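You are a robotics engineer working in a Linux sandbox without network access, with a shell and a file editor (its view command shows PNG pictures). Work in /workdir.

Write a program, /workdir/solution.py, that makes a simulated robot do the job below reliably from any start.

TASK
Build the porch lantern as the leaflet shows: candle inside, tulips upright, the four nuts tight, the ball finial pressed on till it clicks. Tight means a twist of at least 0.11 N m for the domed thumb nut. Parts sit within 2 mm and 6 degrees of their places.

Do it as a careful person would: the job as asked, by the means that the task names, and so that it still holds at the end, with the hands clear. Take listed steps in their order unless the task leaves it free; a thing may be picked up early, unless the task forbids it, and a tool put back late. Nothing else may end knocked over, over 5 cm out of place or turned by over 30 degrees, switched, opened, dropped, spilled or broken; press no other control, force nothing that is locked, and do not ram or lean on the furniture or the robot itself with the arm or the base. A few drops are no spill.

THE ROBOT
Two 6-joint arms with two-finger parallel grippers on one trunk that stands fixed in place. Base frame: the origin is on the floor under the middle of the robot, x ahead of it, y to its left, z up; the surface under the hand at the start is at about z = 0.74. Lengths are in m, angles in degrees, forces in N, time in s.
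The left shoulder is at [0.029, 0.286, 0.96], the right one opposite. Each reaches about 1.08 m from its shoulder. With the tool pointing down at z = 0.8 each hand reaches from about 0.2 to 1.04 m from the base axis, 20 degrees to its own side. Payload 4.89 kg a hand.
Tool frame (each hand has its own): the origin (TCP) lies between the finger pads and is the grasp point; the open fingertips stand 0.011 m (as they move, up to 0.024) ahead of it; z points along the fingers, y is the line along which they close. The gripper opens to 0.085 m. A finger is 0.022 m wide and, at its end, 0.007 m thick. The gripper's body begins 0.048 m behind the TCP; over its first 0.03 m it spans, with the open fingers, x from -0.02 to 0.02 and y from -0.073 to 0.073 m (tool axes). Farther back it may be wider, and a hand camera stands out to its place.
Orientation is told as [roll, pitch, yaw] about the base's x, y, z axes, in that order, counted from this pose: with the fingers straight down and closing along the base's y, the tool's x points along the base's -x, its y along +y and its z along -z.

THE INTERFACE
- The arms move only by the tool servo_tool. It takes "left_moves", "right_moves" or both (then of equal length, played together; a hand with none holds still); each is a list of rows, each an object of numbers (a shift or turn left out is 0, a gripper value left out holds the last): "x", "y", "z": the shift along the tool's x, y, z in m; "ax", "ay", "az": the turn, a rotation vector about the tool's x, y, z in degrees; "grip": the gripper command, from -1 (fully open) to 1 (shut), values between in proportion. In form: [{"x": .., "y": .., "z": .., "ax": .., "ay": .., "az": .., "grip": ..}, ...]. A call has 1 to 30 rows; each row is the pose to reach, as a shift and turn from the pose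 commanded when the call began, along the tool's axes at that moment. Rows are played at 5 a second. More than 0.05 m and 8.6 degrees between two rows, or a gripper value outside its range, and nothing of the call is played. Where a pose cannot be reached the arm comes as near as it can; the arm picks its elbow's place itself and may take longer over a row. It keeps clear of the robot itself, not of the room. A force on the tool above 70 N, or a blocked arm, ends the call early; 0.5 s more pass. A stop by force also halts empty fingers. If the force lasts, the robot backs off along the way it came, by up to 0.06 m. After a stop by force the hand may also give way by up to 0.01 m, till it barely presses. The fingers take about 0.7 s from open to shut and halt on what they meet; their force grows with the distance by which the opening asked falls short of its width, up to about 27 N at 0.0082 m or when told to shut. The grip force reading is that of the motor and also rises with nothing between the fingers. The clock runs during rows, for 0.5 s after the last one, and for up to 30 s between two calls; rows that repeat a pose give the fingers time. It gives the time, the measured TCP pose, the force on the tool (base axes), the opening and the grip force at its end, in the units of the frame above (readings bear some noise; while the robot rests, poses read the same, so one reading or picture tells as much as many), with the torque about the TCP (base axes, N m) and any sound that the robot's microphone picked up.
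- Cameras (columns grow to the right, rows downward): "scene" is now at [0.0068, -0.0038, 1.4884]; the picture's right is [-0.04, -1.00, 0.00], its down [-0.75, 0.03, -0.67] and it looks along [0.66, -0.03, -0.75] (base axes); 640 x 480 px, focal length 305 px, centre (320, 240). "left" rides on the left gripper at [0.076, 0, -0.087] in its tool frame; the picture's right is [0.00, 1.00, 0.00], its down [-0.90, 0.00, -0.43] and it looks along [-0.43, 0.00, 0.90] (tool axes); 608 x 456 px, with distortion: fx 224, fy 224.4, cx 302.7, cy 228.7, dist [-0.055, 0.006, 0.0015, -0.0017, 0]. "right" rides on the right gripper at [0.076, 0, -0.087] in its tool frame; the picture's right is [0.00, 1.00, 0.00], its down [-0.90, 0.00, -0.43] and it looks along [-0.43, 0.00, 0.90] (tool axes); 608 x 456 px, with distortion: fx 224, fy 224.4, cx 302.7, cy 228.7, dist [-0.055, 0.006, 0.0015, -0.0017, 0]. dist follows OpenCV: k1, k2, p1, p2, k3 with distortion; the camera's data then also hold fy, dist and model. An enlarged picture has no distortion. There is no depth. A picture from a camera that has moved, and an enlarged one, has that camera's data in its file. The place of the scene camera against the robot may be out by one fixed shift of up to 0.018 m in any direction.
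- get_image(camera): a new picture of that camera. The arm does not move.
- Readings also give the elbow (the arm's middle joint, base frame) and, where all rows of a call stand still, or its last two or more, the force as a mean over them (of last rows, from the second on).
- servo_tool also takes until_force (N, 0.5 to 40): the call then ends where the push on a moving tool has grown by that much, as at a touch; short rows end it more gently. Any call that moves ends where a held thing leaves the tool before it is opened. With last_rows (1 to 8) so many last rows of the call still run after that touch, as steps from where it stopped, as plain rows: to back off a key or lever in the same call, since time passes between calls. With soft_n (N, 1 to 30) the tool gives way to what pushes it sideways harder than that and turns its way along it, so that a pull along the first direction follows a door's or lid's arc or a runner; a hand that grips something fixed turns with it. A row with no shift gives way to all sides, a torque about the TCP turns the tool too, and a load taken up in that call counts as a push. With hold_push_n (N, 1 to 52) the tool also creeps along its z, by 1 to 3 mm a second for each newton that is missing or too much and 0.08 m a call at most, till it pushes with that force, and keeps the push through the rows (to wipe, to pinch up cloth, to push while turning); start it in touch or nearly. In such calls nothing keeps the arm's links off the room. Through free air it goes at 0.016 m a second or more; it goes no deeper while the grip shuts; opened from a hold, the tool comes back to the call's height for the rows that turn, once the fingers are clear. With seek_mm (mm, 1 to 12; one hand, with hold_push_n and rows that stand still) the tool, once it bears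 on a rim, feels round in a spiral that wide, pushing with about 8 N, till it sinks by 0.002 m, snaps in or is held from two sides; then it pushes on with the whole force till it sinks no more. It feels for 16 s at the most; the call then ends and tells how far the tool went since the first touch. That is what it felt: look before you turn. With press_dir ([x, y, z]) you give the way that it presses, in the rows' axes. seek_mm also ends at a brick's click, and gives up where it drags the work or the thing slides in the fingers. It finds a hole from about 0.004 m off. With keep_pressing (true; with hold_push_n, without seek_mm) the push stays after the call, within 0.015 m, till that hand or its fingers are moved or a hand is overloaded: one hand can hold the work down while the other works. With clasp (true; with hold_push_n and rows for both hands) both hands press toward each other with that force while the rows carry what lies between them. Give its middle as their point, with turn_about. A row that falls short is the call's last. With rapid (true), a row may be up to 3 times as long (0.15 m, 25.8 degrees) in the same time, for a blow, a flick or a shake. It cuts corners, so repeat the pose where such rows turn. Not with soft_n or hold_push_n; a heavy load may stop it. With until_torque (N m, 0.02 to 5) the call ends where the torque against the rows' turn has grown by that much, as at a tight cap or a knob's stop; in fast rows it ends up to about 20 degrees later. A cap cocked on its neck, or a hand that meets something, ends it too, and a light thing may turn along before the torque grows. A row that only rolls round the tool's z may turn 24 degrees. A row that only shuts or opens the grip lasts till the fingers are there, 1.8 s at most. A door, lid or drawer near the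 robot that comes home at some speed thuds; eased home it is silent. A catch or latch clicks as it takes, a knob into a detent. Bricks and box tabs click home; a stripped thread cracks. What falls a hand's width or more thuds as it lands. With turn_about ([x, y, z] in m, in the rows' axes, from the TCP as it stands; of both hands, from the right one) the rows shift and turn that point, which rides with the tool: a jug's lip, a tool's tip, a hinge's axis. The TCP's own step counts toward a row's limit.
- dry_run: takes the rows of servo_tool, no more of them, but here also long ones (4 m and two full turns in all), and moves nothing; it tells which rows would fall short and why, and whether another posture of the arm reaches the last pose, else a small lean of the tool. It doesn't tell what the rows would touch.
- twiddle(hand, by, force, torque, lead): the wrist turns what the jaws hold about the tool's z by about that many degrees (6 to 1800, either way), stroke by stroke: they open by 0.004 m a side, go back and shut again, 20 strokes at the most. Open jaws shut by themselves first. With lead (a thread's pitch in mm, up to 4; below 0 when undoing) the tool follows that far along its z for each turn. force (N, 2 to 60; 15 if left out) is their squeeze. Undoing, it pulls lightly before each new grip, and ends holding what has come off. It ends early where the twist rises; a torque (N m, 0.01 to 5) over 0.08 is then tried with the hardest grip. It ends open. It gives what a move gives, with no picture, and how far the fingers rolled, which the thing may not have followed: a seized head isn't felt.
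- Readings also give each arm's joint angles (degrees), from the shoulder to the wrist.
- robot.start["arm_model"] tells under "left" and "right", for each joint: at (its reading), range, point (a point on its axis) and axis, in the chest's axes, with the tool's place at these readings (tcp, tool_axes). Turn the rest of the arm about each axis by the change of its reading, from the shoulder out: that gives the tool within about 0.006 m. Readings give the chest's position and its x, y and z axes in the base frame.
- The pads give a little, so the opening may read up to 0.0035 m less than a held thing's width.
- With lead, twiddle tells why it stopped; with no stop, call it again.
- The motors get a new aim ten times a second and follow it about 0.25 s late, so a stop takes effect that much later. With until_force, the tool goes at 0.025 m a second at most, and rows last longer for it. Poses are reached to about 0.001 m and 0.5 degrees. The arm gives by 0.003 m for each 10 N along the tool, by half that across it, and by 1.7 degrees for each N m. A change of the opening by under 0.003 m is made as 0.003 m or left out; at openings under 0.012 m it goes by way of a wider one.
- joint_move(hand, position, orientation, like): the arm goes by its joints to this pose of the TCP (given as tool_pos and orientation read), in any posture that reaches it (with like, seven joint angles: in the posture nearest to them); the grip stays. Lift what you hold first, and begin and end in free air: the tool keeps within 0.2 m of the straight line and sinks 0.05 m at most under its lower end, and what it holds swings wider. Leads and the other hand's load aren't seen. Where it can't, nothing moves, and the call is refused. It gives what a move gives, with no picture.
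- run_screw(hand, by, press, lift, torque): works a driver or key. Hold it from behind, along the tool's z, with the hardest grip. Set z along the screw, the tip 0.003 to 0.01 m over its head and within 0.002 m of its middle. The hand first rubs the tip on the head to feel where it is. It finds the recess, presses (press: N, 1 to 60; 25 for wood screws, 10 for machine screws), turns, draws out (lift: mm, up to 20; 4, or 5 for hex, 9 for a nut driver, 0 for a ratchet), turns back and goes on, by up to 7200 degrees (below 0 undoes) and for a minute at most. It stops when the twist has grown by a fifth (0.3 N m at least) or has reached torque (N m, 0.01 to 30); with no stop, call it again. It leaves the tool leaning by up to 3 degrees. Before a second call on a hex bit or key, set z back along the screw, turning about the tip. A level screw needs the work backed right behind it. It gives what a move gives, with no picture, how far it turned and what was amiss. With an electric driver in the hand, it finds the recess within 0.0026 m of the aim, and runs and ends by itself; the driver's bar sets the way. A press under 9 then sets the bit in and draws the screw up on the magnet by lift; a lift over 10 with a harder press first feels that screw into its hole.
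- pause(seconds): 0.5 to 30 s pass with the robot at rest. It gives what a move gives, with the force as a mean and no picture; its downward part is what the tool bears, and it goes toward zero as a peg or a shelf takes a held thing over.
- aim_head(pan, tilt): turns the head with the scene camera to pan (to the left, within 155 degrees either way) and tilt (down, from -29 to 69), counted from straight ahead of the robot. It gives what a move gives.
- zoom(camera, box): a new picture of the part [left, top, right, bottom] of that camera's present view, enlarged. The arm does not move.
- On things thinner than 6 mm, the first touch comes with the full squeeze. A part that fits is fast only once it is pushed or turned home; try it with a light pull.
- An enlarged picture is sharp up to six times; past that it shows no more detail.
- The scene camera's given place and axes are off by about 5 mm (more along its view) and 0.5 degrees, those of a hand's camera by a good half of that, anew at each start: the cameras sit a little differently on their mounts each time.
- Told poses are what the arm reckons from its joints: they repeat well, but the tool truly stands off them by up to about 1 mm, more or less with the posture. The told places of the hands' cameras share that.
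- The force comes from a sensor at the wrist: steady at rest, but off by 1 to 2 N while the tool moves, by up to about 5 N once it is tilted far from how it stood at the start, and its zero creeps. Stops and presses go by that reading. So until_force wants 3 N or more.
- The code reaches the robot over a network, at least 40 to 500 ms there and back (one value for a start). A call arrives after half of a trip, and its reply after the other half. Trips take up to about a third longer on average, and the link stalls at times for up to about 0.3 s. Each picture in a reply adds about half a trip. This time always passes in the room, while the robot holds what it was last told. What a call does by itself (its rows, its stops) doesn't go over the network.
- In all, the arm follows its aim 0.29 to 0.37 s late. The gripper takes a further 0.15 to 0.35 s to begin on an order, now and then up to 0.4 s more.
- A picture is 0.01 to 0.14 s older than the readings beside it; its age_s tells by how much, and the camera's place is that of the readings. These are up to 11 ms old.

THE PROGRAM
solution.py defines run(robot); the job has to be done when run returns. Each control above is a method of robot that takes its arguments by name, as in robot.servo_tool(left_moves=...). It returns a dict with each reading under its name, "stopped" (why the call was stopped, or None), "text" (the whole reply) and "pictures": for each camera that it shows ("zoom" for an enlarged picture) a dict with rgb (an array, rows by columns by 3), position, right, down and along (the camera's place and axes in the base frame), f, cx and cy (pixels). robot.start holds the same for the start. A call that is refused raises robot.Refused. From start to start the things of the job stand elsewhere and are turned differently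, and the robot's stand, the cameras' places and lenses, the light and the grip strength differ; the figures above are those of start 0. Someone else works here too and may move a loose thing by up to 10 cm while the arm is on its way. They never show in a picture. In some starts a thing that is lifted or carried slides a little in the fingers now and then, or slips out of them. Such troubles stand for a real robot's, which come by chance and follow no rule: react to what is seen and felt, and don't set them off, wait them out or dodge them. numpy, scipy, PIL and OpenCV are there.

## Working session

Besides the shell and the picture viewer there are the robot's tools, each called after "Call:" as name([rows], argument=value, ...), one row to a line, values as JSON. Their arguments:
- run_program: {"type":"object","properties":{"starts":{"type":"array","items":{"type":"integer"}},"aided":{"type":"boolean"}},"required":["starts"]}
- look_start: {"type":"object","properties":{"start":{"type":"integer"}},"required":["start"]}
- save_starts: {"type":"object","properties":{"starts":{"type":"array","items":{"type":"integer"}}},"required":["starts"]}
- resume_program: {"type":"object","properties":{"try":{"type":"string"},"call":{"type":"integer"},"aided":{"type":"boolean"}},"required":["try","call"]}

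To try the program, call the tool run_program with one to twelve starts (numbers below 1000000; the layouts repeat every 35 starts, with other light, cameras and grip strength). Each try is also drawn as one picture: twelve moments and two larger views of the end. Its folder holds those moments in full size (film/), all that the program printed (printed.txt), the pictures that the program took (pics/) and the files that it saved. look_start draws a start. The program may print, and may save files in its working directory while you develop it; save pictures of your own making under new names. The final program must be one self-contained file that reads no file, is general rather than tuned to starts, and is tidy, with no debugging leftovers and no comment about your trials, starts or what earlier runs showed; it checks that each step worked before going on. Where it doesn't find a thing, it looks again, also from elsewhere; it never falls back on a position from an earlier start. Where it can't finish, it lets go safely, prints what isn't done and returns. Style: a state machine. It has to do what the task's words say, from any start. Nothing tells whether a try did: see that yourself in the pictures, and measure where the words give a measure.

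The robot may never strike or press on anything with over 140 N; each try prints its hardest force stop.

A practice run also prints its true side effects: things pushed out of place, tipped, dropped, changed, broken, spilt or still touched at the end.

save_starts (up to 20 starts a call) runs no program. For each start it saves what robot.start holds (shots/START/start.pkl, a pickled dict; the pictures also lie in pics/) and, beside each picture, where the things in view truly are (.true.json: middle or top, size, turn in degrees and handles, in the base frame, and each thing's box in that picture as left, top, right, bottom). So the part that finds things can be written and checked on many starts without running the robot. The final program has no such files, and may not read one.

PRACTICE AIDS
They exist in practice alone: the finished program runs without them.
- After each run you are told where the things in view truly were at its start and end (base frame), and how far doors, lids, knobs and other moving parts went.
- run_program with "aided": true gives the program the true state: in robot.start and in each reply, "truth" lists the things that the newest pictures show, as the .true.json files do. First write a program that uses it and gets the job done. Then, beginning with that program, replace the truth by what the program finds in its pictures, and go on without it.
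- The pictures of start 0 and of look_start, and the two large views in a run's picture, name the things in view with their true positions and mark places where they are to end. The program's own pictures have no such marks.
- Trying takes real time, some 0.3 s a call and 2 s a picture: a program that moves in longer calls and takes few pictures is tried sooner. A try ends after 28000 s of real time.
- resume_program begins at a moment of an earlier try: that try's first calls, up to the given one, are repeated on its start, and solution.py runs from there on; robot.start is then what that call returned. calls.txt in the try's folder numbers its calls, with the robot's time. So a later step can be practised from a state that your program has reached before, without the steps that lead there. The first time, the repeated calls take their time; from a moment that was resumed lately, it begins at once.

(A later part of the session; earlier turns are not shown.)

```bash
cd /workdir; cat src/e_bench.py
```

```text
# ---------------------------------------------------------------- what stands where

TABLE_GUESS = 741.0
KIT = {FRAME: 1, PANEL: 4, POST: 4, ROOF: 1, CANDLE: 1, HOLDER: 1, FINIAL: 1, NUT: 4}
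SMALL = (NUT, FINIAL)
STANDS = {PANEL: PANEL_RACK, FRAME: FRAME_RESTS}
SURE, PLAUSIBLE = 0.55, 0.42     # merits of a fit

# Seen from the mat: the table, the walls on the left and behind, and the cabinet on the left wall.
ROOM = [box((-230, 600), (-900, 720), (-60, -MAT_THICKNESS)), box((-1200, 600), (715, 900), (-60, 1200)),
        box((570, 700), (-1200, 900), (-60, 1200)), box((-860, -435), (562, 720), (240, 560))]
UNSEEN = box((-220, 220), (-450, 450), (0, ROD_TOP + 10))


@dataclass(eq=False)
class Thing:
    shape: Shape
    T: np.ndarray

    @property
    def middle(self):
        return apply(self.T, self.shape.middle)

    @property
    def tilt(self):
        return angle_between(self.T[:3, 2], Z)

    @property
    def bottom(self):
        return float(apply(self.T, self.shape.corners)[:, 2].min())

    @property
    def top(self):
        return float(apply(self.T, self.shape.corners)[:, 2].max())


def resting(shape, tilt, heading, spin=0.0, lift=0.0):
    """The part tipped by `tilt` toward `heading`, with its middle over the origin and its bottom at `lift`."""
    axes = turn(Z, heading) @ turn(Y, tilt) @ turn(Z, spin)
    T = pose(-axes @ shape.middle, axes)
    return shifted(T, (lift - Thing(shape, T).bottom) * Z)


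LYING = {FINIAL: 83.5, ROOF: 131.0}


def stances(shape, fallen):
    """The ways in which a part may rest: as laid out, or after a fall."""
    lying = LYING.get(shape, 90.0)
    if shape in SMALL:
        return [resting(shape, lying, h) for h in range(0, 360, 20)] + [resting(shape, 0, 0)]
    if not fallen or shape.name == "base":
        period, step = min(shape.spin, 180 if shape is PANEL else 90), 15 if shape is POST else 5
        lifts = (0, 12) if shape is FRAME else (0,)
        return [resting(shape, 0, h, lift=lift) for h in range(0, max(period, 1), step) for lift in lifts]
    if shape is FRAME:
        return [resting(shape, 10, h, spin) for h in range(0, 360, 45) for spin in range(0, 90, 6)]
    step, spin = (15, 0) if shape in (HOLDER, CANDLE, ROOF) else (5, 90 if shape is PANEL else 0)
    out = [resting(shape, lying, h, spin) for h in range(0, 180 if shape in (POST, PANEL) else 360, step)]
    return out + ([resting(shape, 180, 0)] if shape is HOLDER else [])


def grid(xs, ys, step):
    return np.mgrid[xs[0]:xs[1] + 1:step, ys[0]:ys[1] + 1:step, 0:1].reshape(3, -1).T.astype(float)


def look_alikes(shape, T):
    """Other poses that a rough search can't tell from this one."""
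    about = lambda R, centre: pose(centre - R @ centre, R)
    thing = Thing(shape, T)
    if shape is POST:
        turns = [T @ level(0, 0, 0, a) for a in (90, 180, 270)]
        flips = [P @ about(turn(X, 180), shape.middle) for P in [T] + turns] if thing.tilt > 45 else []
        return turns + flips
    if shape is NUT or (shape is HOLDER and thing.tilt > 40):
        return [T @ about(turn(X, 180), shape.middle)]
    return []


def best_of(fits):
    return max(fits, key=lambda f: f.merit, default=Fit(None))


def step_for(shape):
    """How finely a search has to comb the bench for a part."""
    return 3 if shape in SMALL or shape in (POST, PANEL) else 5


def unspun(shape, T):
    """A round part's pose with its y axis level."""
    if shape.spin or abs(T[2, 2]) > 0.9999:
        return T
    across = unit(np.cross(Z, T[:3, 2]))
    return pose(T[:3, 3], np.column_stack([np.cross(across, T[:3, 2]), across, T[:3, 2]]))


class Bench:
    def __init__(self):
        self.mat = None
        self.leaflet = None
        self.fixtures = []
        self.base = None
        self.fitted = []        # Things with their poses in the base's frame
        self.loose = []
        self.lost = []          # Things that are no longer where they were last seen
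        self.surveyed = False

    def on_mat(self, points, margin=0.0):
        return (np.abs(apply(inverse(self.mat), points)[..., :2]) < np.array(MAT_HALF) - margin).all(axis=-1)

    def floor(self, points, margin=0.0):
        return self.mat[2, 3] - MAT_THICKNESS * ~self.on_mat(points, margin)

    def on_floor(self, points):
        return np.c_[points[:, :2], self.floor(points)]

    def everywhere(self, step, beyond=80):
        x, y = np.array(MAT_HALF) + beyond
        return self.on_floor(apply(self.mat, grid((-x, x), (-y, y), step)))

    def around(self, point, radius, step):
        return self.on_floor(point + grid((-radius, radius), (-radius, radius), step))

    def lantern(self):
        """The base with all that is on it, as one shape."""
        shape = Shape("base", "wood", 90)
        shape.add(BASE, np.eye(4))
        shape.filling = BASE.filling
        for thing in self.fitted:
            shape.add(thing.shape, thing.T)
        return shape

    def lantern_parts(self):
        if self.base is None:
            return []
        return [(BASE.solids, self.base)] + [(t.shape.solids, self.base @ t.T) for t in self.fitted]

    def surroundings(self, without=None):
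        """Everything off the lantern, but for the bench's top."""
        leaflet = [] if self.leaflet is None else [(LEAFLET.solids, self.leaflet)]
        return self.fixtures + leaflet + [(t.shape.solids, t.T) for t in self.loose if t is not without]

    def things(self, without=None):
        return self.surroundings(without) + self.lantern_parts()

    def room(self):
        """The mat, the table and the walls; before the survey also all the space that the kit may take."""
        return [(MAT.solids + ROOM + ([] if self.surveyed else [UNSEEN]), self.mat)]

    def screens(self, without=None):
        return [(solids, T, 0.5) for solids, T in self.things(without)]

    def skyline(self):
        """The height that nothing of the kit reaches over."""
        return max([self.base[2, 3] + ROD_TOP] + [Thing(t.shape, self.base @ t.T).top for t in self.fitted])

    def free_spots(self, thing):
        """Spots on the mat with room round them, the handiest first."""
        spots = self.everywhere(15, -30 - thing.shape.radius / 2)
        room = np.full(len(spots), 200.0)
        for solids, T in self.things(thing):
            for solid, height in itertools.product(solids, (5, 40)):
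                room = np.minimum(room, solid.distance(apply(inverse(T), spots + height * Z)))
        worth = np.minimum(room - thing.shape.radius, 55) - 0.03 * np.linalg.norm(spots - thing.middle, axis=1)
        out = []
        while len(out) < 8 and worth.max() > 0:
            out.append(spots[np.argmax(worth)])
            worth[np.linalg.norm(spots - out[-1], axis=1) < 50] = -1
        return out

    def missing(self, shape):
        return KIT[shape] - sum(t.shape is shape for t in self.loose + self.fitted)

    def is_free(self, shape, T, without=None):
        others = [(solids, P) for solids, P in self.things(without) if solids not in STANDS.values()]
        return not others or Bodies([(shape.solids, T)]).clearance(Bodies(others), 0) > -3.5

    def is_resting(self, shape, T, fallen):
        thing = Thing(shape, T)
        if shape in SMALL and not (thing.tilt < 12 or abs(thing.tilt - 90) < 30 or fallen):
            return False
        height = thing.bottom - self.floor(thing.middle)
        return -4 - MAT_THICKNESS * (thing.tilt > 5) < height < (16 if shape is FRAME or fallen else 11)

    def rests(self, shape, T):
        """The poses near T in which a part rests squarely or leans off the mat's edge, each with its slack in tilt."""
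        thing = Thing(shape, T)
        tilt = min((0.0, LYING.get(shape, 90.0), 180.0), key=lambda t: abs(t - thing.tilt))
        heading = np.degrees(np.arctan2(T[1, 2], T[0, 2]))
        axes = swing(T[:3, 2], turn(Z, heading) @ turn(Y, tilt) @ Z) @ T[:3, :3]
        if shape.spin and 0 < tilt < 180:
            axes = axes @ turn(Z, wrap(signed_angle(axes[:, 1], np.cross(Z, axes[:, 2]), axes[:, 2]), 90))

        def landed(axes, floor):
            P = pose(thing.middle - axes @ shape.middle, axes)
            return shifted(P, (floor - Thing(shape, P).bottom) * Z)

        top, corners = self.mat[2, 3], apply(landed(axes, 0), shape.corners)
        feet, out = corners[corners[:, 2] < 1.5], []
        if self.on_mat(thing.middle, -4):
            out.append((landed(axes, top + 12 * (shape is FRAME and thing.bottom > top + 6)), 0.1))
        if not self.on_mat(feet, 3).any():
            out.append((landed(axes, top - MAT_THICKNESS), 0.1))
        local = apply(inverse(self.mat), thing.middle)
        side = int(np.argmax(np.abs(local[:2]) - MAT_HALF))
        outward = np.sign(local[side]) * self.mat[:3, side]
        beyond = (feet - self.mat[:3, 3]) @ outward - MAT_HALF[side]
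        if beyond.min() < 10 and beyond.max() > max(MAT_THICKNESS, -0.4 * beyond.min()):
            lean = min(math.degrees(math.asin(MAT_THICKNESS / beyond.max())), 30.0)
            P = landed(turn(cross(Z, outward), lean) @ axes, top - MAT_THICKNESS)
            crown = (T - P)[:3, 2] * shape.middle[2] * (1, 1, 0)
            out += [(shifted(P, side * crown), 4.0) for side in ((0, 1, -1) if norm(crown) > 2 else (0,))]
        return out

    def refine(self, views, shape, T, others, reach=3.0):
        """The best fit near a rough pose; resting on the bench is likelier than leaning on something else."""
        def rested(P, slack, reach):
            foot = shape.corners[np.argmin(apply(P, shape.corners)[:, 2])] if slack > 1 else None
            return fit(views, shape, P, (6, 6, 0.15, slack, slack, 10), reach, others, foot)

        def attempt(guess, reach):
            free = fit(views, shape, guess, (6, 6, 4, 3, 3, 6) if shape.radius > 55 else (6, 6, 5, 9, 9, 12), reach, others)
            corners = apply(free.T, shape.corners)
            free.score -= 0.1 if np.min(corners[:, 2] - self.floor(corners, 3)) > -2.5 else 0.3
            return best_of([free] + [rested(*rest, reach) for P in (guess, free.T) for rest in self.rests(shape, P)])

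        best = attempt(T, reach)
        if best.merit > 0.25:
            best = best_of([best] + [attempt(P, 1.0 if shape is POST else 3.0) for P in look_alikes(shape, best.T)])
        best.T = unspun(shape, best.T)
        return best

    def sightings(self, views, shape, places, step, wanted, fallen, without=None):
        """Fits of a shape that could be real parts and aren't known yet, the best first."""
        screens = self.screens(without)
        for solids, T in self.things(without):
            for solid in solids:
                places = places[solid.distance(apply(inverse(T), places + 8 * Z)) > -1] if solids not in STANDS.values() else places
        rough = scan(views, shape, stances(shape, fallen), places, step, 3 * wanted + 4, screens)
        fits = [fit(views, shape, T, (6, 6, 3, 1, 1, 8), step + 1.0, screens) for T in rough]
        fits = [f for f in sorted(fits, key=lambda f: -f.merit) if f.merit > 0.2 and self.is_free(shape, f.T, without)]
        good = []
        for first in fits:
            near = [f for f in good if norm(apply(f.T, shape.middle) - apply(first.T, shape.middle)) < 9]
            if len(good) < 2 * wanted + 2 and len(near) < 2 and all(gap(f.T, first.T)[1] > 20 for f in near):
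                good.append(self.refine(views, shape, first.T, screens))
        good = [f for f in good if f.merit > PLAUSIBLE and self.is_resting(shape, f.T, fallen)]
        return sorted(good, key=lambda f: -f.merit)

    def search(self, views, shape, places, step, wanted=1, fallen=False):
        """Adds up to `wanted` parts of a shape that the views show."""
        found = []
        for best in self.sightings(views, shape, places, step, wanted, fallen) if wanted else []:
            if len(found) < wanted and self.is_free(shape, best.T) and not self.is_other_kind(views, shape, best):
                found.append(self.add(shape, best.T))
                log(f"found a {shape.name} at {found[-1].middle.round(1)}, tilt {found[-1].tilt:.0f}, merit {best.merit:.2f}")
        return found

    def add(self, shape, T):
        thing = Thing(shape, T)
        self.loose.append(thing)
        if not self.surveyed and shape in STANDS:
            self.fixtures.append((STANDS[shape], T))
        return thing

    def lose(self, thing):
        if thing in self.loose:
            self.loose.remove(thing)
        self.lost.append(thing)

    def verify(self, views):
        """Finds the lantern anew, and gives up the places of loose parts that the views don't bear out."""
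        for thing in list(self.loose):
            best = fit(views, thing.shape, thing.T, (3, 3, 0.5, 1, 1, 5), 4.0, self.screens(thing))
            note("verify", thing.shape.name, thing.middle, best.score, best.colour, best.count)
            if best.count >= 25 and best.merit < PLAUSIBLE:
                log(f"the {thing.shape.name} is gone from {thing.middle.round()}")
                self.lose(thing)
            elif best.count >= 25 and gap(best.T, thing.T)[0] > 2:
                thing.T = best.T
        if any(view.inside(view.project(apply(self.base, (0, 0, PLATE)))[0], 60) for view in views):
            best = self.fit_lantern(views, 6.0)
            found = best.T if best.score > 0.5 else self.search_base(views, self.around(self.base[:3, 3], 130, 6), 6)
            if found is not None:
                self.place_base(found)

    def fit_lantern(self, views, reach, cover=()):
        screens = [(solids, T, 0.5) for solids, T in self.surroundings()] + list(cover)
        lantern = self.lantern()
        best = fit(views, lantern, self.base, (reach, reach, 0.1, 0.02, 0.02, reach), reach, screens)
        note("lantern", desc(inverse(self.base) @ best.T), best.score, best.colour, best.count)
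        keep(views, [(lantern, best.T)], screens)
        return best

    def place_base(self, T, point=np.zeros(3)):
        """Takes over a fit of the lantern, made level without shifting the given point of it sideways."""
        base = level(0, 0, self.mat[2, 3], yaw_of(self.base) + wrap(yaw_of(T) - yaw_of(self.base), 90))
        point = apply(base, point)
        self.base = shifted(base, (T[:3, 3] + swing(Z, T[:3, 2]) @ (point - base[:3, 3]) - point) * (1, 1, 0))

    def is_other_kind(self, views, shape, best):
        """Nuts and the finial are alike from afar."""
        other = {NUT: FINIAL, FINIAL: NUT}.get(shape)
        if other is None or not self.missing(other):
            return False
        rivals = self.sightings(views, other, self.around(apply(best.T, shape.middle), 10, 2), 2, 1, False)
        return best_of(rivals).merit > best.merit + 0.03

    def search_base(self, views, places, step):
        shape = self.lantern()
        rough = scan(views, shape, stances(shape, False), places, step, 6)
        best = best_of(fit(views, shape, T, (8, 8, 6, 0.1, 0.1, 5), step + 2.0) for T in rough)
        return best.T if best.merit > PLAUSIBLE else None

    def find_leaflet(self, views):
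        turned = [level(70, 0, 0, yaw_of(self.mat) + yaw) for yaw in range(-24, 25, 4)]
        places = apply(self.mat, grid((80, 320), (-250, 250), 12) - MAT_THICKNESS * Z)
        best = best_of(fit(views, LEAFLET, T, (30, 30, 8, 0.5, 0.5, 8), 20)
                       for T in scan(views, LEAFLET, turned, places, 12, 3))
        self.leaflet = best.T if best.score > 0.25 else None

    def refine_mat(self, views):
        """Corrects the head camera's rough idea of the mat, and of the leaflet with it."""
        turned = [level(0, 0, 0, yaw_of(self.mat) + yaw) for yaw in range(-4, 5, 2)]
        rough = scan(views, MAT, turned, self.mat[:3, 3] + grid((-70, 70), (-70, 70), 7), 7, 3)
        best = best_of(fit(views, MAT, T, (20, 20, 0.1, 0.01, 0.01, 3), 10) for T in rough + [self.mat])
        if best.merit < 0.25:
            raise Trouble("the mat's edges are not in sight")
        if self.leaflet is not None:
            self.leaflet = best.T @ inverse(self.mat) @ self.leaflet
        self.mat = best.T
```

```bash
cd /workdir; cat src/f_station.py src/g_plan.py
```

```text
# ---------------------------------------------------------------- looking round

def around(thing, margin):
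    """Points that frame a part with a margin."""
    corners = apply(thing.T, thing.shape.corners)
    return corners + margin * unit(corners - thing.middle)


class Station:
    """Both arms at the bench: they keep out of each other's way and keep track of what is there."""

    def __init__(self, robot):
        self.readings = dict(robot.start)
        self.arms = [Arm(robot, self.readings, side) for side in ("left", "right")]
        self.bench = Bench()
        self.first_picture = robot.start["pictures"]["scene"]

    def other(self, arm):
        return self.arms[1 - self.arms.index(arm)]

    def obstacles(self, arm, without=None):
        return Bodies(self.bench.things(without) + self.bench.room() + self.other(arm).parts(self.other(arm).T))

    def travel(self, arm, goal):
        arm.travel(goal, self.obstacles(arm))

    def try_travel(self, arm, goal, margin=14.0):
        """Goes to a pose if there is a clear way to it."""
        obstacles = self.obstacles(arm)
        if not arm.fits([goal], obstacles, margin):
            return False
        try:
            arm.route(goal, obstacles)
        except Trouble:
            return False
        arm.travel(goal, obstacles)
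        return True

    def park(self, arm):
        """Puts a hand high at its own end of the mat."""
        if arm.home is None:
            room, (_, middle, top) = Bodies(self.bench.room()), self.bench.mat[:3, 3]
            places = itertools.product((450, 400, 350, 300), (480, 560, 640), (330, 380))
            poses = (pose((x, middle + arm.sign * aside, top + height), upright(0)) for aside, x, height in places)
            arm.home = next((T for T in poses if arm.fits([T], room, 40.0)), arm.T)
        if gap(arm.T, arm.home)[0] > 10:
            self.travel(arm, arm.home)

    def employ(self, arm):
        self.park(self.other(arm))
        return arm

    def nearer_first(self, point):
        return sorted(self.arms, key=lambda arm: -arm.sign * point[1])

    def find_mat(self):
        """Roughly finds the mat and the leaflet with the head's camera."""
        picture, bench, head = self.first_picture, self.bench, self.arms[0]
        for pan, tilt in ((0, 50), (-15, 45), (15, 45), (0, 35), (0, 62), (0, 48)):
            view = View(picture)
            rough = scan([view], MAT, [level(0, 0, 0, yaw) for yaw in range(-15, 16, 3)],
                         grid((250, 900), (-300, 300), 12) + (TABLE_GUESS + MAT_THICKNESS) * Z, 12, 3)
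            best = best_of(fit([view], MAT, T, (30, 30, 0.1, 0.01, 0.01, 5), 20) for T in rough)
            if best.merit > 0.25:
                bench.mat = best.T
                bench.find_leaflet([view])
                return
            head.call("aim_head", pan=pan, tilt=tilt)
            picture = head.call("get_image", camera="scene")["pictures"]["scene"]
        raise Trouble("the mat is not in sight")

    def overhead(self, arm, spot, half=(205, 150), height=290.0, yaws=(0, 40, -40, 90, -90)):
        """A picture of a patch of the bench from above; None if the hand can't get there."""
        for lean, yaw in itertools.product((0, 15, 30), yaws):
            axes = arm.leaning(spot, upright(yaw_of(self.bench.mat) + yaw), lean)
            if self.try_travel(arm, pose(spot - axes @ (0.15 * height, 0, height), axes)):
                return arm.look(spot + rectangle(*half, 0) @ self.bench.mat[:3, :3].T)
        return None

    def find_base(self, arm):
        bench = self.bench
        for offset in ((0, 0), (-40, 90), (-40, -90), (-40, 220), (-40, -220)):
            view = self.overhead(arm, apply(bench.mat, (*offset, 0)), (230, 200), 330.0)
            if view:
                places = bench.around(apply(bench.mat, (*offset, 0)), 200, 6)
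                found = bench.search_base([view], places, 6)
                if found is not None:
                    bench.base = found
                    return view
        raise Trouble("the base is not in sight")

    def calibrate_camera(self, arm):
        """Measures how the camera sits on the hand, by looking at the base from all round."""
        bench = self.bench
        views = [self.find_base(self.employ(arm))]
        plate = apply(bench.base, (0, 0, 50))
        for yaw, tilt in ((0, 0), (-70, 25), (-140, 0), (-70, -20), (0, 25), (70, -20), (140, 0), (70, 25)):
            for share, lean, distance in itertools.product((1, 0), (0, 15, 30), (205, 250)):
                axes = arm.leaning(plate, upright(arm.sign * yaw) @ turn(Y, tilt * share), lean)
                if self.try_travel(arm, pose(plate - distance * axes[:, 2], axes)):
                    views.append(arm.look(apply(bench.base, BASE.corners * (1.25, 1.25, 1.05))))
                    break
        correction, base = calibrate(views, BASE, bench.base, arm.correction)
        if correction is None:
            raise Trouble(f"the {arm.side} camera could not be calibrated")
        arm.correction, arm.calibrated = correction, True
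        note("calibrated", arm.side, desc(correction), desc(base))
        bench.base = level(*base[:3, 3], yaw_of(base))
        bench.mat[2, 3] = bench.base[2, 3]

    def survey(self):
        """Finds the whole kit."""
        bench, views = self.bench, []
        for arm in self.arms:
            if not arm.calibrated:
                self.calibrate_camera(arm)
            for x, y in ((35, 95), (-25, 280)):
                views.append(self.overhead(self.employ(arm), apply(bench.mat, (x, arm.sign * y, 0)), (235, 150)))
        views = [view for view in views if view]
        bench.refine_mat(views)
        for shape in KIT:
            places = bench.everywhere(step_for(shape), -15 if shape in (FRAME, PANEL, POST) else 80)
            bench.search(views, shape, places, step_for(shape), bench.missing(shape))
        bench.surveyed = True
        return views

    def peer(self, arm, thing, unlike):
        """A close picture of a part, as free of cover as can be and from another side than the yaw `unlike`."""
        points, screens, options = apply(thing.T, thing.shape.filling), self.bench.screens(thing), []
        for yaw, lean in itertools.product(range(-150, 151, 30), (0, 20)):
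            axes = arm.leaning(thing.middle, upright(yaw_of(self.bench.mat) + yaw), lean)
            distance = (self.bench.skyline() + 45 - thing.middle[2]) / -axes[2, 2]
            goal = pose(thing.middle - axes @ (-5, 0, distance), axes)
            eye = apply(goal @ arm.mount, np.zeros(3))
            worth = -6 * hidden_from(eye, points, screens).mean() + min(abs(wrap(yaw - unlike)), 80) / 80
            options.append((worth - lean / 30 - abs(wrap(yaw - unlike)) / 400 - abs(yaw) / 400, goal))
        for _, goal in sorted(options, key=lambda option: -option[0]):
            if self.try_travel(arm, goal):
                return arm.look(around(thing, 25))
        raise Trouble(f"no view of the {thing.shape.name}")

    def overviews(self, spot, half, yaws):
        """Pictures of a patch of the bench with the hand turned different ways, by whichever arm gets there."""
        for arm in self.nearer_first(spot):
            spread = [np.array(self.bench.mat[:3, :3] @ turn(Z, yaw) @ X) * 40 for yaw in yaws]
            views = [self.overhead(self.employ(arm), spot + aside, (half, half), yaws=(yaw, yaw + 40, yaw - 40))
                     for yaw, aside in zip(yaws, spread)]
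            if any(views):
                return [view for view in views if view]
        return []

    def measure(self, views, thing):
        """Finds a loose part's exact pose; the last view counts most, as the part may have moved since the others."""
        screens = self.bench.screens(thing)
        best = self.bench.refine(views[-1:], thing.shape, thing.T, screens)
        if len(views) > 1 and best.merit > PLAUSIBLE:
            both = self.bench.refine(views, thing.shape, thing.T, screens)
            best = both if both.merit > best.merit - 0.15 else best
        note("measure", thing.shape.name, desc(best.T), best.score, best.colour, best.count)
        keep(views[-1:], [(thing.shape, best.T)], screens)
        if best.merit < PLAUSIBLE:
            self.bench.lose(thing)
            raise Trouble(f"the {thing.shape.name} is not where it was")
        thing.T = best.T

    def measure_held(self, arm, view=None):
        """Finds how the part sits between the fingers; it may have slid down in them."""
        shape, screens = arm.held.shape, self.bench.screens()
        view = view or arm.look(around(Thing(shape, arm.T @ arm.held.T), 14))
        expected, pivot, axes = view.tool @ arm.held.T, inverse(arm.held.T)[:3, 3], view.tool[:3, :3]
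        firm = fit([view], shape, expected, (0.5, 0.6, 0.4, 0.4, 0.8, 0.6), 2.0, screens, pivot, axes)
        slid = best_of(fit([view], shape, shifted(expected, -drop * Z), (1.2, 0.6, 3, 0.6, 4, 0.6), 3.0, screens, pivot, axes)
                       for drop in range(-2, 24, 4))
        best = slid if slid.merit > firm.merit + 0.06 else firm
        note("held", "SLID" if best is slid else "", desc(inverse(view.tool) @ best.T @ inverse(arm.held.T)), best.score, best.colour, best.count, firm.merit, slid.merit)
        keep([view], [(shape, best.T)], screens)
        if best.merit < 0.3:
            raise Trouble(f"the {shape.name} is not in the hand as it was")
        arm.held.T = inverse(view.tool) @ best.T

    def measure_both(self, arm, mouth):
        """Finds the held part and the lantern from the same standpoint; `mouth` is where they are to meet."""
        bench, held = self.bench, Thing(arm.held.shape, arm.T @ arm.held.T)
        views = [arm.look(np.r_[around(held, 12), apply(bench.base, mouth) + circle(20, 0)]),
                 arm.look(around(Thing(bench.lantern(), bench.base), 10))]
        self.measure_held(arm, views[0])
        best = bench.fit_lantern(views, 4.0, [(held.shape.solids, arm.T @ arm.held.T, 1.0)])
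        if best.score < 0.45:
            raise Trouble("the lantern is not where it was")
        bench.place_base(best.T, mouth)

    def measure_fitted(self, arm, slot):
        """How far a part that was let go sits off its place, in mm and degrees."""
        bench = self.bench
        view = arm.look(around(Thing(bench.lantern(), bench.base), 10))
        best = bench.fit_lantern([view], 5.0)
        if best.score > 0.45:
            bench.place_base(best.T)
        others = [(BASE.solids, bench.base, 0.0)] + [(t.shape.solids, bench.base @ t.T, 0.0) for t in bench.fitted[:-1]]
        seat = bench.base @ slot.T
        best = fit([view], slot.shape, seat, (1, 1, 2, 2, 2, 2), 3.0, others)
        note("fitted", slot.shape.name, desc(inverse(seat) @ best.T), best.score, best.colour, best.count)
        keep([view], [(slot.shape, best.T)], others)
# ---------------------------------------------------------------- grips and places

SEAT = PLATE - RECESS
POST_TOP = SEAT + POST_LENGTH
DECK = POST_TOP + FRAME_THICKNESS
BACK = 50.0         # the last, straight stretch of the way to a part
HOVER = 14.0        # how far over its place a part is held while it is lined up


@dataclass(eq=False)
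class Slot:
    shape: Shape
    T: np.ndarray       # the part's seat in the base's frame
    entry: float        # how far over its seat the part first meets the lantern


def leaflet_order():
    """The steps of the leaflet; each is a list of places that may be filled in any order."""
    around = lambda shape, T, entry: [Slot(shape, level(0, 0, 0, 90 * k) @ T, entry) for k in range(4)]
    return [[Slot(HOLDER, level(0, 0, SEAT), RECESS)],
            [Slot(CANDLE, level(0, 0, SEAT + 2), 16)],
            around(POST, level(50, 50, SEAT), ROD_TOP - SEAT),
            around(PANEL, level(0, 50, PLATE), POST_TOP - PLATE),
            [Slot(FRAME, level(0, 0, POST_TOP), ROD_TOP - POST_TOP)],
            around(NUT, level(50, 50, DECK), ROD_TOP - DECK),
            [Slot(ROOF, level(0, 0, DECK - 8), 8)],
            [Slot(FINIAL, level(0, 0, DECK - 8 + 53.2), 8.8)]]


@dataclass
class Hold:
    """Where the fingers take a kind of part."""
    width: float
    gape: float         # the opening on the way in and out
    height: float       # where the fingers' middle line crosses the part's axis
    depth: float        # how far the fingertips reach past that point
    least_depth: float
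    leans: tuple = (0, 15, 30)      # of the fingers to the part's axis, for fitting it; above 0 the camera is low
    aside: tuple = (0,)


HOLDS = {HOLDER: Hold(43.8, 60, 14, 8, 2), CANDLE: Hold(38, 54, 36, 14, 3, (0, 15)),
         POST: Hold(22.2, 36, 104, 20, 1.5, (0, 15, 30, -15, -30)),
         PANEL: Hold(5.2, 20, 100, 20, 8, (0, 15, 30, 45, -15, -30)),
         FRAME: Hold(35, 50, 10, 16, 5, (0,), (49.5, -49.5)), NUT: Hold(16.2, 27, 10, 7, 0.5, (0,)),
         ROOF: Hold(17.9, 32, 50, 9, 4), FINIAL: Hold(20.6, 31, 18.4, 9, 3.5)}


@dataclass
class Grip:
    T: np.ndarray       # the tool's pose in the part's frame
    width: float
    gape: float


def grips(thing, leans, floor):
    """Ways to take a part as it rests, with the fingertips just off the floor."""
    hold, round_grip = HOLDS[thing.shape], thing.shape.spin == 0 or thing.shape is ROOF
    spins = range(0, 360, 15 if round_grip and thing.tilt < 45 else 180 if thing.shape is PANEL else 90)
    out = []
    for lean, spin, aside in itertools.product(leans, spins, hold.aside):
        axes = upright(spin) @ turn(Y, -lean)
        across, closing, along = (thing.T[:3, :3] @ axes)[2]
        if along > -0.35 or abs(closing) > 0.45:
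            continue
        height, cosine, sine = hold.height, np.cos(np.radians(lean)), abs(np.sin(np.radians(lean)))
        for _ in range(2):
            centre = turn(Z, spin) @ (0, aside, height)
            room = apply(thing.T, centre)[2] - floor - 1.0 - 11 * abs(across) - (hold.width / 2 + 7) * abs(closing)
            depth = min(hold.depth - (11 * sine if thing.shape is ROOF else 0), room / -along)
            if abs(lean) < 75 and thing.shape is not FRAME:
                height = max(hold.height, 1.0 + depth * cosine + 11 * sine)
        if depth >= hold.least_depth:
            out.append(Grip(pose(centre + (depth - fingertip(hold.width)) * axes[:, 2], axes), hold.width, hold.gape))
    return out


def end_grips(thing, floor):
    """Ways to take a small lying part by its two ends."""
    out, length = [], 2 * thing.shape.middle[2]
    heading = np.degrees(np.arctan2(thing.T[1, 2], thing.T[0, 2]))
    for lean, side in itertools.product((0, 20, -20, 38, -38), (-90, 90)):
        axes = upright(heading + side) @ turn(Y, -lean)
        depth = (thing.middle[2] - floor - 1.0 - 11 * abs(axes[2, 0])) / -axes[2, 2]
        T = pose(thing.middle + (depth - fingertip(length)) * axes[:, 2], axes)
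        out.append(Grip(inverse(thing.T) @ T, length, length + 13))
    return out


def spun(shape, T, step=15):
    """All the poses that put a part in the same place."""
    return [T @ level(0, 0, 0, spin) for spin in range(0, 360, shape.spin or step)]


@dataclass
class Plan:
    arm: Arm
    thing: Thing
    grip: Grip
    goal: np.ndarray        # the part's pose when it is let go
    slot: Slot = None       # None if the part is only set down, to be taken anew
    worth: float = 0.0


class Planner:
    """Chooses the arm, the grip and the way to put a part, so that nothing is touched."""

    def __init__(self, station, thing):
        self.station, self.bench, self.thing, self.hold = station, station.bench, thing, HOLDS[thing.shape]
        things, room = self.bench.things(thing), self.bench.room()
        self.things, self.room = Bodies(things), Bodies(room)
        self.all = {arm: Bodies(things + room + station.other(arm).parts(station.other(arm).home)) for arm in station.arms}

    def ease(self, arm, grip, part, back=0.0):
        """How well a hand keeps clear at the part, on its way there and while it lifts the part; None if it doesn't."""
        T, bottom = part @ grip.T, Thing(self.thing.shape, part).bottom
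        hand = lambda P, sweep=None: Bodies(arm.hand(P, grip.gape), sweep)
        if hand(T).clearance(self.room, 0.3, 0.3) < 0.3 or hand(T).clearance(self.things, 1.0, 1.0) < 1.0:
            return None
        rise, raised = max(self.bench.skyline() + 16 - bottom, 60) * Z, shifted(T, 6 * Z)
        space = hand(raised, rise).clearance(self.things, 10.0, 2.0)
        if back and T[2, 2] > -0.999:
            space = hand(raised, -back * T[:3, 2]).clearance(self.things, space, 2.0)
            space = hand(moved(T, z=-back), rise).clearance(self.things, space, 2.0)
        if space < 2.0:
            return None
        for P in (T, moved(T, z=-back), shifted(T, rise)):
            links = arm.links(P)
            if links is None or Bodies(links + [(WRIST, P)]).clearance(self.all[arm], 16.0, 16.0) < 16.0:
                return None
        across = max(0.0, arm.sign * (self.bench.mat[1, 3] - T[1, 3]))
        return space - abs(arm.chain.solve(T)[0][5]) / 120 - norm((T[:3, 3] - arm.chain.points[0])[:2]) / 200 - across / 50

    def takes(self, arms, leans, T=None):
        """The clear grips with their worth, the best first; with no leans, those by the ends."""
        thing, out = self.thing if T is None else Thing(self.thing.shape, T), []
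        floor = float(self.bench.floor(thing.middle + circle(14, 0, count=8)).max())
        for arm, grip in itertools.product(arms, grips(thing, leans, floor) if leans else end_grips(thing, floor)):
            ease = self.ease(arm, grip, thing.T, BACK)
            if ease is not None:
                out.append((ease, arm, grip))
        return sorted(out, key=lambda take: -take[0])

    def puts(self, arm, grip, goals):
        """The part's goal poses that are clear for a grip, with their worth, the best first."""
        eases = [(self.ease(arm, grip, goal), goal) for goal in goals]
        return sorted((put for put in eases if put[0] is not None), key=lambda put: -put[0])

    def fitting(self, arms, slot):
        """A plan that takes the part straight to its slot."""
        if self.thing.tilt > 40:
            return None
        for lean in self.hold.leans:
            plans = []
            for ease, arm, grip in self.takes(arms, [lean]):
                if len(plans) < 8 and (slot.shape.spin or all(plan.arm is not arm for plan in plans)):
                    for more, goal in self.puts(arm, grip, spun(slot.shape, self.bench.base @ slot.T))[:1]:
                        plans.append(Plan(arm, self.thing, grip, goal, slot, ease + more - abs(lean) / 3))
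            if plans:
                return max(plans, key=lambda plan: plan.worth)
        return None

    def raising_leans(self):
        """The leans with which a lying part can be stood up, the best first."""
        return (-65, -72) if self.thing.shape is ROOF else (-55, -62, 40, -48, -68, 33)

    def setting_down(self, arm, grip, tilt):
        """A pose on a free spot of the mat in which a held part can be left, and taken again for its next move."""
        shape, arms = self.thing.shape, self.station.arms
        for spot in self.bench.free_spots(self.thing):
            rests = [shifted(resting(shape, tilt, heading), spot) for heading in range(0, 360, 30)]
            for ease, goal in self.puts(arm, grip, rests):
                again = self.takes(arms, self.raising_leans()[:1] if tilt else [0], goal)
                if again and again[0][0] > 0:
                    return ease, goal
        return None

    def staging(self, arms):
        """A plan that stands the part up on a free spot or, where it is too cramped for that, moves it there."""
        lying = LYING.get(self.thing.shape, 90.0)
        if self.thing.tilt < 40:
            rounds = [((0, 15, -15, 30, -30), 0.0)]
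        elif self.thing.tilt > 150:
            rounds = [((135, -135, 125, -125, 145, -145), lying)]
        else:
            rounds = [((lean,), 0.0) for lean in self.raising_leans()]
            rounds += [((lean, -lean), lying) for lean in (90, 75, 105, 120)]
            rounds += [((), lying)] * (self.thing.shape in SMALL)
        for rank, (leans, tilt) in enumerate(rounds):
            for ease, arm, grip in self.takes(arms, leans)[:4]:
                put = self.setting_down(arm, grip, tilt)
                if put:
                    return Plan(arm, self.thing, grip, put[1], None, ease + put[0] - 100 - 3 * rank)
        return None

    def plan(self, arms, slot):
        return self.fitting(arms, slot) or self.staging(arms)
```

```bash
cd /workdir; cat src/h_job.py dev/devlib.py dev/e7.py build.sh res.sh ed.py dev/off.py
```

```text
# ---------------------------------------------------------------- the job

TOUCH, FIRM = 4.0, 10.0     # N
SETBACKS = 8                # that are put up with for one place of the lantern
FEELERS = np.array([(0, 0), (0, 0), (1, 0), (-1, 0), (0, 1), (0, -1), (1.8, 0), (-1.8, 0)])    # along the tool's x and y


class Job:
    """The state machine. Each state is a method that returns the next one, or None at the end."""

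    def __init__(self, robot):
        self.station = Station(robot)
        self.bench = self.station.bench
        self.steps = leaflet_order()
        self.slot = self.plan = None
        self.setbacks = 0       # troubles since a part was last fitted
        self.misses = 0         # times that the held part has missed its place
        self.hunts = 0          # searches since a part was last lost or fitted

    def advance(self, state):
        try:
            return state()
        except Trouble as trouble:
            log(f"{state.__name__}: {trouble}")
            self.setbacks += 1
            return None if state == self.give_up else self.give_up if self.setbacks > SETBACKS else self.recover

    @property
    def arm(self):
        return self.plan.arm

    @property
    def held(self):
        """The part in the hand, where it is now."""
        return Thing(self.arm.held.shape, self.arm.T @ self.arm.held.T)

    def survey(self):
        self.station.find_mat()
        self.station.survey()
        return self.choose

    def choose(self):
        """Picks the next place to fill, and the part that is handiest for it."""
        self.steps = [step for step in self.steps if step]
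        if not self.steps:
            return self.finish
        self.slot = max(self.steps[0], key=lambda slot: (self.bench.base @ slot.T)[0, 3])
        things = [thing for thing in self.bench.loose if thing.shape is self.slot.shape]
        if self.bench.lost or not things:
            return self.hunt
        plans = [Planner(self.station, thing).plan(self.station.arms, self.slot) for thing in things]
        if not any(plans):
            raise Trouble(f"no way to take a {self.slot.shape.name}")
        self.plan, self.misses = max(filter(None, plans), key=lambda plan: plan.worth), 0
        return self.locate

    def hunt(self):
        """Looks for missing parts: round where they were last seen, and then all over the bench."""
        station, bench = self.station, self.bench
        if bench.lost:
            spot = bench.lost.pop().middle * (1, 1, 0) + bench.mat[2, 3] * Z
            views = station.overviews(spot, 190, (0, 110 * np.sign(spot[1] - bench.base[1, 3])))
            places = lambda shape: bench.around(spot, 150, step_for(shape))
        else:
            self.hunts += 1
            if self.hunts > 3:
                return self.give_up
            yaw = (0, 100, -100)[self.hunts - 1]
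            views = [view for x, y in itertools.product((-90, 90), (-330, -110, 110, 330))
                     for view in station.overviews(apply(bench.mat, (x, y, 0)), 170, (yaw,))]
            places = lambda shape: bench.everywhere(step_for(shape), 120)
        bench.verify(views)
        for fallen, shape in itertools.product((False, True), KIT):
            if views and bench.missing(shape) and not (fallen and shape in SMALL):
                bench.search(views, shape, places(shape), step_for(shape), bench.missing(shape), fallen)
        bench.lost = [thing for thing in bench.lost if bench.missing(thing.shape)]
        return self.choose

    def locate(self):
        """Measures the part with the hand that is to take it: from above, and then from just before it."""
        station, arm, thing = self.station, self.station.employ(self.arm), self.plan.thing
        yaw = yaw_of(thing.T @ self.plan.grip.T) + 180 - yaw_of(self.bench.mat)
        views = [station.peer(arm, thing, yaw)]
        station.measure(views, thing)
        plan = Planner(station, thing).plan([arm], self.slot)
        if plan is None:
            raise Trouble(f"no way to take the {thing.shape.name}")
        self.plan, take = plan, thing.T @ plan.grip.T
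        note("plan", "fit" if plan.slot else "stage", desc(plan.grip.T), desc(take), plan.worth)
        arm.set_opening(plan.grip.gape)
        station.travel(arm, moved(take, z=-BACK))
        views.append(arm.look(around(thing, 10)))
        planned = thing.T
        station.measure(views, thing)
        if not thing.shape.spin:
            thing.T = pose(thing.T[:3, 3], swing(planned[:3, 2], thing.T[:3, 2]) @ planned[:3, :3])
        distance, angle = gap(take, thing.T @ plan.grip.T)
        if distance > 5 or angle > 12:
            raise Trouble(f"the {thing.shape.name} has shifted")
        return self.grasp

    def grasp(self):
        arm, thing, grip = self.arm, self.plan.thing, self.plan.grip
        take = thing.T @ grip.T
        arm.settle(moved(take, z=-BACK), 0.8)
        if arm.play(arm.line(moved(take, z=-4), 4.5) + arm.line(take, 1.5, moved(take, z=-4)) + [take], until_force=TOUCH):
            note("met", desc(inverse(take) @ arm.T))
            if gap(arm.T, take)[0] > 2.5:
                raise Trouble(f"the fingers met something on the way to the {thing.shape.name}")
        arm.shut_on(grip.width)
        note("grasp", arm.opening, grip.width, arm.force, desc(inverse(take) @ arm.T))
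        if not self.gripping():
            raise Trouble(f"the fingers missed the {thing.shape.name}")
        self.bench.loose.remove(thing)
        arm.held = Thing(thing.shape, inverse(arm.T) @ thing.T)
        arm.go(shifted(arm.T, 30 * Z), 10)
        self.station.measure_held(arm)
        return self.carry if self.plan.slot else self.set_down

    def gripping(self):
        return -3.5 < self.arm.opening - self.plan.grip.width < 2.5

    def planner(self):
        """A planner for the part in the hand, and the grip that it now has."""
        return Planner(self.station, self.held), Grip(inverse(self.arm.held.T), self.plan.grip.width, self.plan.grip.gape)

    def carry(self):
        (planner, grip), slot = self.planner(), self.slot
        puts = planner.puts(self.arm, grip, spun(slot.shape, self.bench.base @ slot.T))
        if not puts:
            raise Trouble(f"no way to put the {slot.shape.name}")
        self.plan.goal = inverse(self.bench.base) @ puts[0][1]
        self.station.travel(self.arm, self.over_seat(slot.entry + HOVER))
        return self.align

    def over_seat(self, height):
        """The tool pose that has the held part at a height over its seat."""
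        feeler = self.arm.T[:3, :2] @ FEELERS[self.misses % len(FEELERS)] * (1, 1, 0)
        return shifted(self.bench.base @ self.plan.goal, height * Z + feeler) @ inverse(self.arm.held.T)

    def height(self):
        return float(self.held.T[2, 3] - (self.bench.base @ self.slot.T)[2, 3])

    def align(self):
        """Looks at the part and its place together, until the part hangs right over it."""
        arm, slot = self.arm, self.slot
        for _ in range(4):
            self.station.measure_both(arm, slot.T[:3, 3] + slot.entry * Z)
            goal = self.over_seat(slot.entry + 5)
            aside, angle = norm((self.held.T - goal @ arm.held.T)[:2, 3]), gap(arm.T, goal)[1]
            note("align", aside, angle)
            if self.height() < slot.entry + 3:
                arm.go(shifted(arm.T, (slot.entry + 6 - self.height()) * Z))
            arm.settle(goal, 0.4)
            if aside < 2.5 and angle < 1.5:
                return self.insert
        raise Trouble(f"the {slot.shape.name} could not be lined up")

    def lower(self, force, *stretches):
        """Lowers the held part through (height over its seat, step) till it meets a force; tells whether it did."""
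        poses, start = [], self.arm.T
        for height, step in stretches:
            if self.over_seat(height)[2, 3] < start[2, 3]:
                poses += self.arm.line(self.over_seat(height), step, start)
                start = poses[-1]
        stop = self.arm.play(poses + [start], until_force=force)
        note("lower", bool(stop), round(self.height(), 2), self.arm.force, self.arm.read("torque"))
        if not self.gripping():
            raise Trouble(f"the {self.slot.shape.name} has slipped from the fingers")
        return bool(stop)

    def insert(self):
        """Feels the part into its place; if it lands on a rim, it goes up again to be lined up anew."""
        arm, slot = self.arm, self.slot
        engaged = slot.entry - 12
        if engaged > 6:
            if not self.lower(TOUCH, (engaged, 1.6)) or self.height() < engaged + 6:
                for _ in range(3):
                    if self.height() > 1.5:
                        self.lower(FIRM, (5, 5.0), (-4, 1.5))
        else:
            self.lower(TOUCH, (-4, 1.2))
        if slot.shape is NUT:
            return self.tighten
        if slot.shape is FINIAL:
            return self.press
        if self.height() < 1.5:
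            return self.release
        self.misses += 1
        if self.misses % len(FEELERS) == 0:
            raise Trouble(f"the {slot.shape.name} sticks {self.height():.1f} mm over its seat")
        arm.go(shifted(arm.T, (slot.entry + 8 - self.height()) * Z), 8)
        return self.align

    def tighten(self):
        arm = self.arm
        for _ in range(5):
            reply = arm.call("twiddle", hand=arm.side, by=1800, force=15, torque=0.16, lead=0.8)
            note("twiddle", self.height(), reply["stopped"], {k: v for k, v in reply.items() if k not in ("text", "truth") and not k.startswith(("left", "right", "chest"))}, reply["text"][:300])
            if reply["stopped"]:
                break
        return self.release

    def press(self):
        self.lower(35, (-8, 0.6))
        return self.release

    def let_go(self):
        arm = self.arm
        arm.set_opening(self.plan.grip.gape)
        arm.held = None
        arm.go(shifted(arm.T, 50 * Z), 12)

    def release(self):
        self.let_go()
        self.bench.fitted.append(Thing(self.slot.shape, self.slot.T))
        self.station.measure_fitted(self.arm, self.slot)
        self.steps[0].remove(self.slot)
        self.setbacks = self.hunts = 0
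        log(f"fitted a {self.slot.shape.name}")
        return self.choose

    def set_down(self):
        """Leaves the held part on a free spot of the mat, to be taken anew."""
        arm, goal = self.arm, self.plan.goal
        above = lambda height: shifted(goal, height * Z) @ inverse(arm.held.T)
        self.station.travel(arm, above(25))
        self.station.measure_held(arm)
        arm.go(above(6), 8)
        stop = arm.play(arm.line(above(-3), 0.8), until_force=3.0)
        note("down", stop, self.held.bottom - self.bench.mat[2, 3], arm.force)
        self.bench.add(arm.held.shape, unspun(arm.held.shape, goal))
        self.let_go()
        return self.choose

    def recover(self):
        """Brings the working hand up and clear, and looks at what has become of things."""
        station, bench = self.station, self.bench
        if not bench.surveyed:
            return self.survey
        if self.plan is None:
            return self.choose
        arm, spot = self.arm, self.plan.thing.middle
        if arm.held and self.gripping():
            return self.retry
        if arm.held:
            spot = self.held.middle
            bench.lose(self.held)
            arm.held = None
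        if arm.T[2, 3] < bench.skyline() + 40:
            arm.set_opening(max(arm.opening, self.plan.grip.gape))
            arm.play(arm.line(shifted(arm.T, (bench.skyline() + 45 - arm.T[2, 3]) * Z), 12))
        self.plan = None
        if not bench.lost:
            bench.verify(station.overviews(spot * (1, 1, 0) + bench.mat[2, 3] * Z, 190, (0,)))
        return self.choose

    def retry(self):
        """Goes on with a part that is still in the hand, or else sets it down."""
        arm, bench = self.arm, self.bench
        arm.go(shifted(arm.T, max(bench.skyline() + 30 - self.held.bottom, 5) * Z), 8)
        if self.plan.slot and self.setbacks % 2:
            view = arm.look(apply(bench.base, rectangle(200, 200, 0)))
            view.blockers.append((arm.held.shape.solids, self.held.T, 2.0))
            bench.verify([view])
            return self.carry
        planner, grip = self.planner()
        put = planner.setting_down(arm, grip, 0.0) or planner.setting_down(arm, grip, LYING.get(arm.held.shape, 90.0))
        if put is None:
            raise Trouble(f"no room to set the {arm.held.shape.name} down")
        self.plan.goal, self.plan.slot = put[1], None
        return self.set_down

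    def finish(self):
        for arm in self.station.arms:
            self.station.park(arm)
        log("the lantern is built")

    def give_up(self):
        log("not done: " + ", ".join(slot.shape.name for step in self.steps for slot in step))
import pickle,time as _time,copyreg,io,base64,zlib,traceback
_SH={s.name:s for s in (BASE,HOLDER,CANDLE,POST,PANEL,FRAME,NUT,ROOF,FINIAL,MAT,LEAFLET)}
class _P(pickle.Pickler):
    def persistent_id(self,o):
        if isinstance(o,Shape) and _SH.get(o.name) is o: return ('shape',o.name)
        if o is _ROBOT[0] and o is not None: return ('robot',)
        if isinstance(o,type) and globals().get(o.__name__) is o: return ('cls',o.__name__)
        if isinstance(o,View): return ('view',{k:(v if k!='cache' else {}) for k,v in o.__dict__.items()})
        if isinstance(o,np.ndarray) and o.dtype==np.uint8 and o.ndim==3: return ('img',cv2.imencode('.jpg',o,[1,98,cv2.IMWRITE_JPEG_SAMPLING_FACTOR,cv2.IMWRITE_JPEG_SAMPLING_FACTOR_444])[1].tobytes() if _KEEP[0] else o.shape)
class _U(pickle.Unpickler):
    def persistent_load(self,p):
        if p[0]=='shape': return _SH[p[1]]
        if p[0]=='robot': return _ROBOT[0]
        if p[0]=='cls': return globals()[p[1]]
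        if p[0]=='img': return cv2.imdecode(np.frombuffer(p[1],np.uint8),1) if isinstance(p[1],bytes) else np.zeros(p[1],np.uint8)
        if p[0]=='view':
            v=View.__new__(View); v.__dict__.update(p[1]); return v
_ROBOT=[None]; _KEEP=[True]
def dump(o,name,images=True):
    _KEEP[0]=images
    with open(name,'wb') as f: _P(f).dump(o)
def load(name): return _U(open(name,'rb') if isinstance(name,str) else io.BytesIO(name)).load()
def desc(T): return np.r_[T[:3,3],Rotation.from_matrix(T[:3,:3]).as_euler('xyz',degrees=True)].round(2)
np.set_printoptions(precision=2,suppress=True,linewidth=200)
_LOG=[]
def note(*a,lead='  .'):
    text=' '.join([lead]+[str(round(float(x),2) if isinstance(x,float) else (tuple(round(float(v),2) for v in x) if isinstance(x,tuple) else x)) for x in a])
    if _ROBOT[0] is None: print(text); return
    with open('log.txt','a') as f: f.write(text+'\n')
def log(text):
    note(text,lead='#')
    if _ROBOT[0] is not None and not text.startswith(('found','fitted')): print(text[:150])
_N=[0]; _KEPT=[]
def keep(views,items,others=()):
    if _ROBOT[0] is None: return
    for v in views:
        im=v.rgb[:,:,::-1].copy()
        for sh,T in items:
            for p in outline(v,sh,T,others)[1]: cv2.circle(im,(int(round(p[0]*16)),int(round(p[1]*16))),12,(255,0,255),-1,cv2.LINE_AA,4)
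        cv2.imwrite(f'k{_N[0]:03d}_{items[0][0].name}.jpg',im); dump((v,items,others),f'k{_N[0]:03d}.pkl'); _N[0]+=1
class Counting:
    def __init__(s,r): s.r=r; s.start=r.start; s.Refused=r.Refused; s.n=0; s.last={}
    def __getattr__(s,name):
        f=getattr(s.r,name)
        def g(**k):
            s.n+=1; out=f(**k); s.last=out
            if out.get('sound') or 'sound' in out['text']: note('SOUND',name,[l for l in out['text'].split('\n') if 'sound' in l])
            return out
        return g
def drive(robot,until=None,ckpt=None):
    robot=Counting(robot); _ROBOT[0]=robot
    if ckpt:
        job,name,robot.n,_N[0]=load(zlib.decompress(base64.b64decode(ckpt))); state=getattr(job,name)
    else: job=Job(robot); state=job.survey
    while state:
        note(f'[{robot.n} t={job.station.readings["time"]:.0f} k{_N[0]}] {state.__name__}',job.slot.shape.name if job.slot else '',job.plan.arm.side if job.plan else '',lead='')
        if state.__name__ in('choose','align','insert','tighten','press','set_down'): 
            job.station.readings.pop('pictures',None); job.station.readings.pop('truth',None)
            dump((job,state.__name__,robot.n,_N[0]),f'ck{robot.n:04d}_{state.__name__}.pkl',False)
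        if until and until(job,state): break
        try: state=job.advance(state) if hasattr(job,'advance') else state()
        except Trouble as e: log(f'TROUBLE {e}'); break
    return job
def revive(robot):
    robot=Counting(robot); _ROBOT[0]=robot
    job,name,robot.n,_N[0]=load(zlib.decompress(base64.b64decode(CKPT))); return job
def run(robot):
    drive(robot,ckpt=globals().get('CKPT'))
#!/bin/bash
# build.sh [dev driver]: joins src (and a dev driver) into solution.py
cd /workdir; python3 - "$@" <<'P'
import sys,glob
parts=[open(f).read().strip('\n') for f in sorted(glob.glob('src/*.py'))+sys.argv[1:]]
open('solution.py','w').write('\n\n\n'.join(parts)+'\n')
P
python3 -c "import ast;ast.parse(open('/workdir/solution.py').read())"
#!/bin/bash
# res.sh CKFILE dev/eN.py : builds solution.py with the checkpoint embedded as CKPT
cd /workdir; python3 - "$1" <<'P'
import sys,base64,zlib
open('tmp/ck.py','w').write('CKPT=%r\n'%base64.b64encode(zlib.compress(open(sys.argv[1],'rb').read(),9)).decode())
P
shift; ./build.sh dev/devlib.py tmp/ck.py "$@"; wc -c solution.py
def sub(f,a,b):
    f='/workdir/'+f; s=open(f).read(); assert s.count(a)==1,(f,s.count(a),a); open(f,'w').write(s.replace(a,b))
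def cut(f,a,b,new):
    "replaces from a up to (not including) b; b=None: to the end"
    f='/workdir/'+f; s=open(f).read(); assert s.count(a)==1,(f,s.count(a),a); i=s.index(a); j=len(s) if b is None else s.index(b,i+1)
    open(f,'w').write(s[:i]+new+s[j:])
import sys,glob,pickle,os
sys.path.insert(0,'/workdir')
from mont import mont
for _f in sorted(glob.glob('/workdir/src/*.py'))+['/workdir/dev/devlib.py']: exec(compile(open(_f).read(),_f,'exec'))
def draw(view,items,scale=1,others=()):
    im=cv2.resize(view.rgb[:,:,::-1],None,fx=scale,fy=scale,interpolation=cv2.INTER_CUBIC).copy()
    for sh,T in items:
        l,px,n=outline(view,sh,T,others)
        for p in px:
            q=(p+.5)*scale-.5; cv2.circle(im,(int(round(q[0]*16)),int(round(q[1]*16))),14,(255,0,255),-1,cv2.LINE_AA,4)
    return im
import json
def picture(run,call):
    d=f'/workdir/runs/{run}'
    calls=[int(l.split()[0]) for l in open(d+'/calls.txt') if 'zoom' in l]
    fs=sorted(glob.glob(d+'/pics/*_zoom.json'),key=lambda f:int(os.path.basename(f).split('_')[0])); f=fs[calls.index(call)-len(calls)]
    p=json.load(open(f)); p['rgb']=cv2.imread(f[:-4]+'png')[:,:,::-1]; return p
def ck(run,n): return load(glob.glob(f'/workdir/runs/{run}/ck{n:04d}_*')[0])[0]
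def shot(run,call,arm,opening=None):
    v=View(picture(run,call),arm.correction,arm.offset); v.tool=v.told@inverse(arm.mount)
    v.blockers=[(fingers(round(arm.opening if opening is None else opening))+HAND[:1],v.tool,1.5)]; return v
def crop(view,items,point,half=40,scale=4,others=()):
    im=draw(view,items,scale,others); p=((view.project(point)[0]+.5)*scale).astype(int); h=half*scale
    return np.pad(im,((h,h),(h,h),(0,0)))[max(p[1],0):max(p[1],0)+2*h,max(p[0],0):max(p[0],0)+2*h]
```

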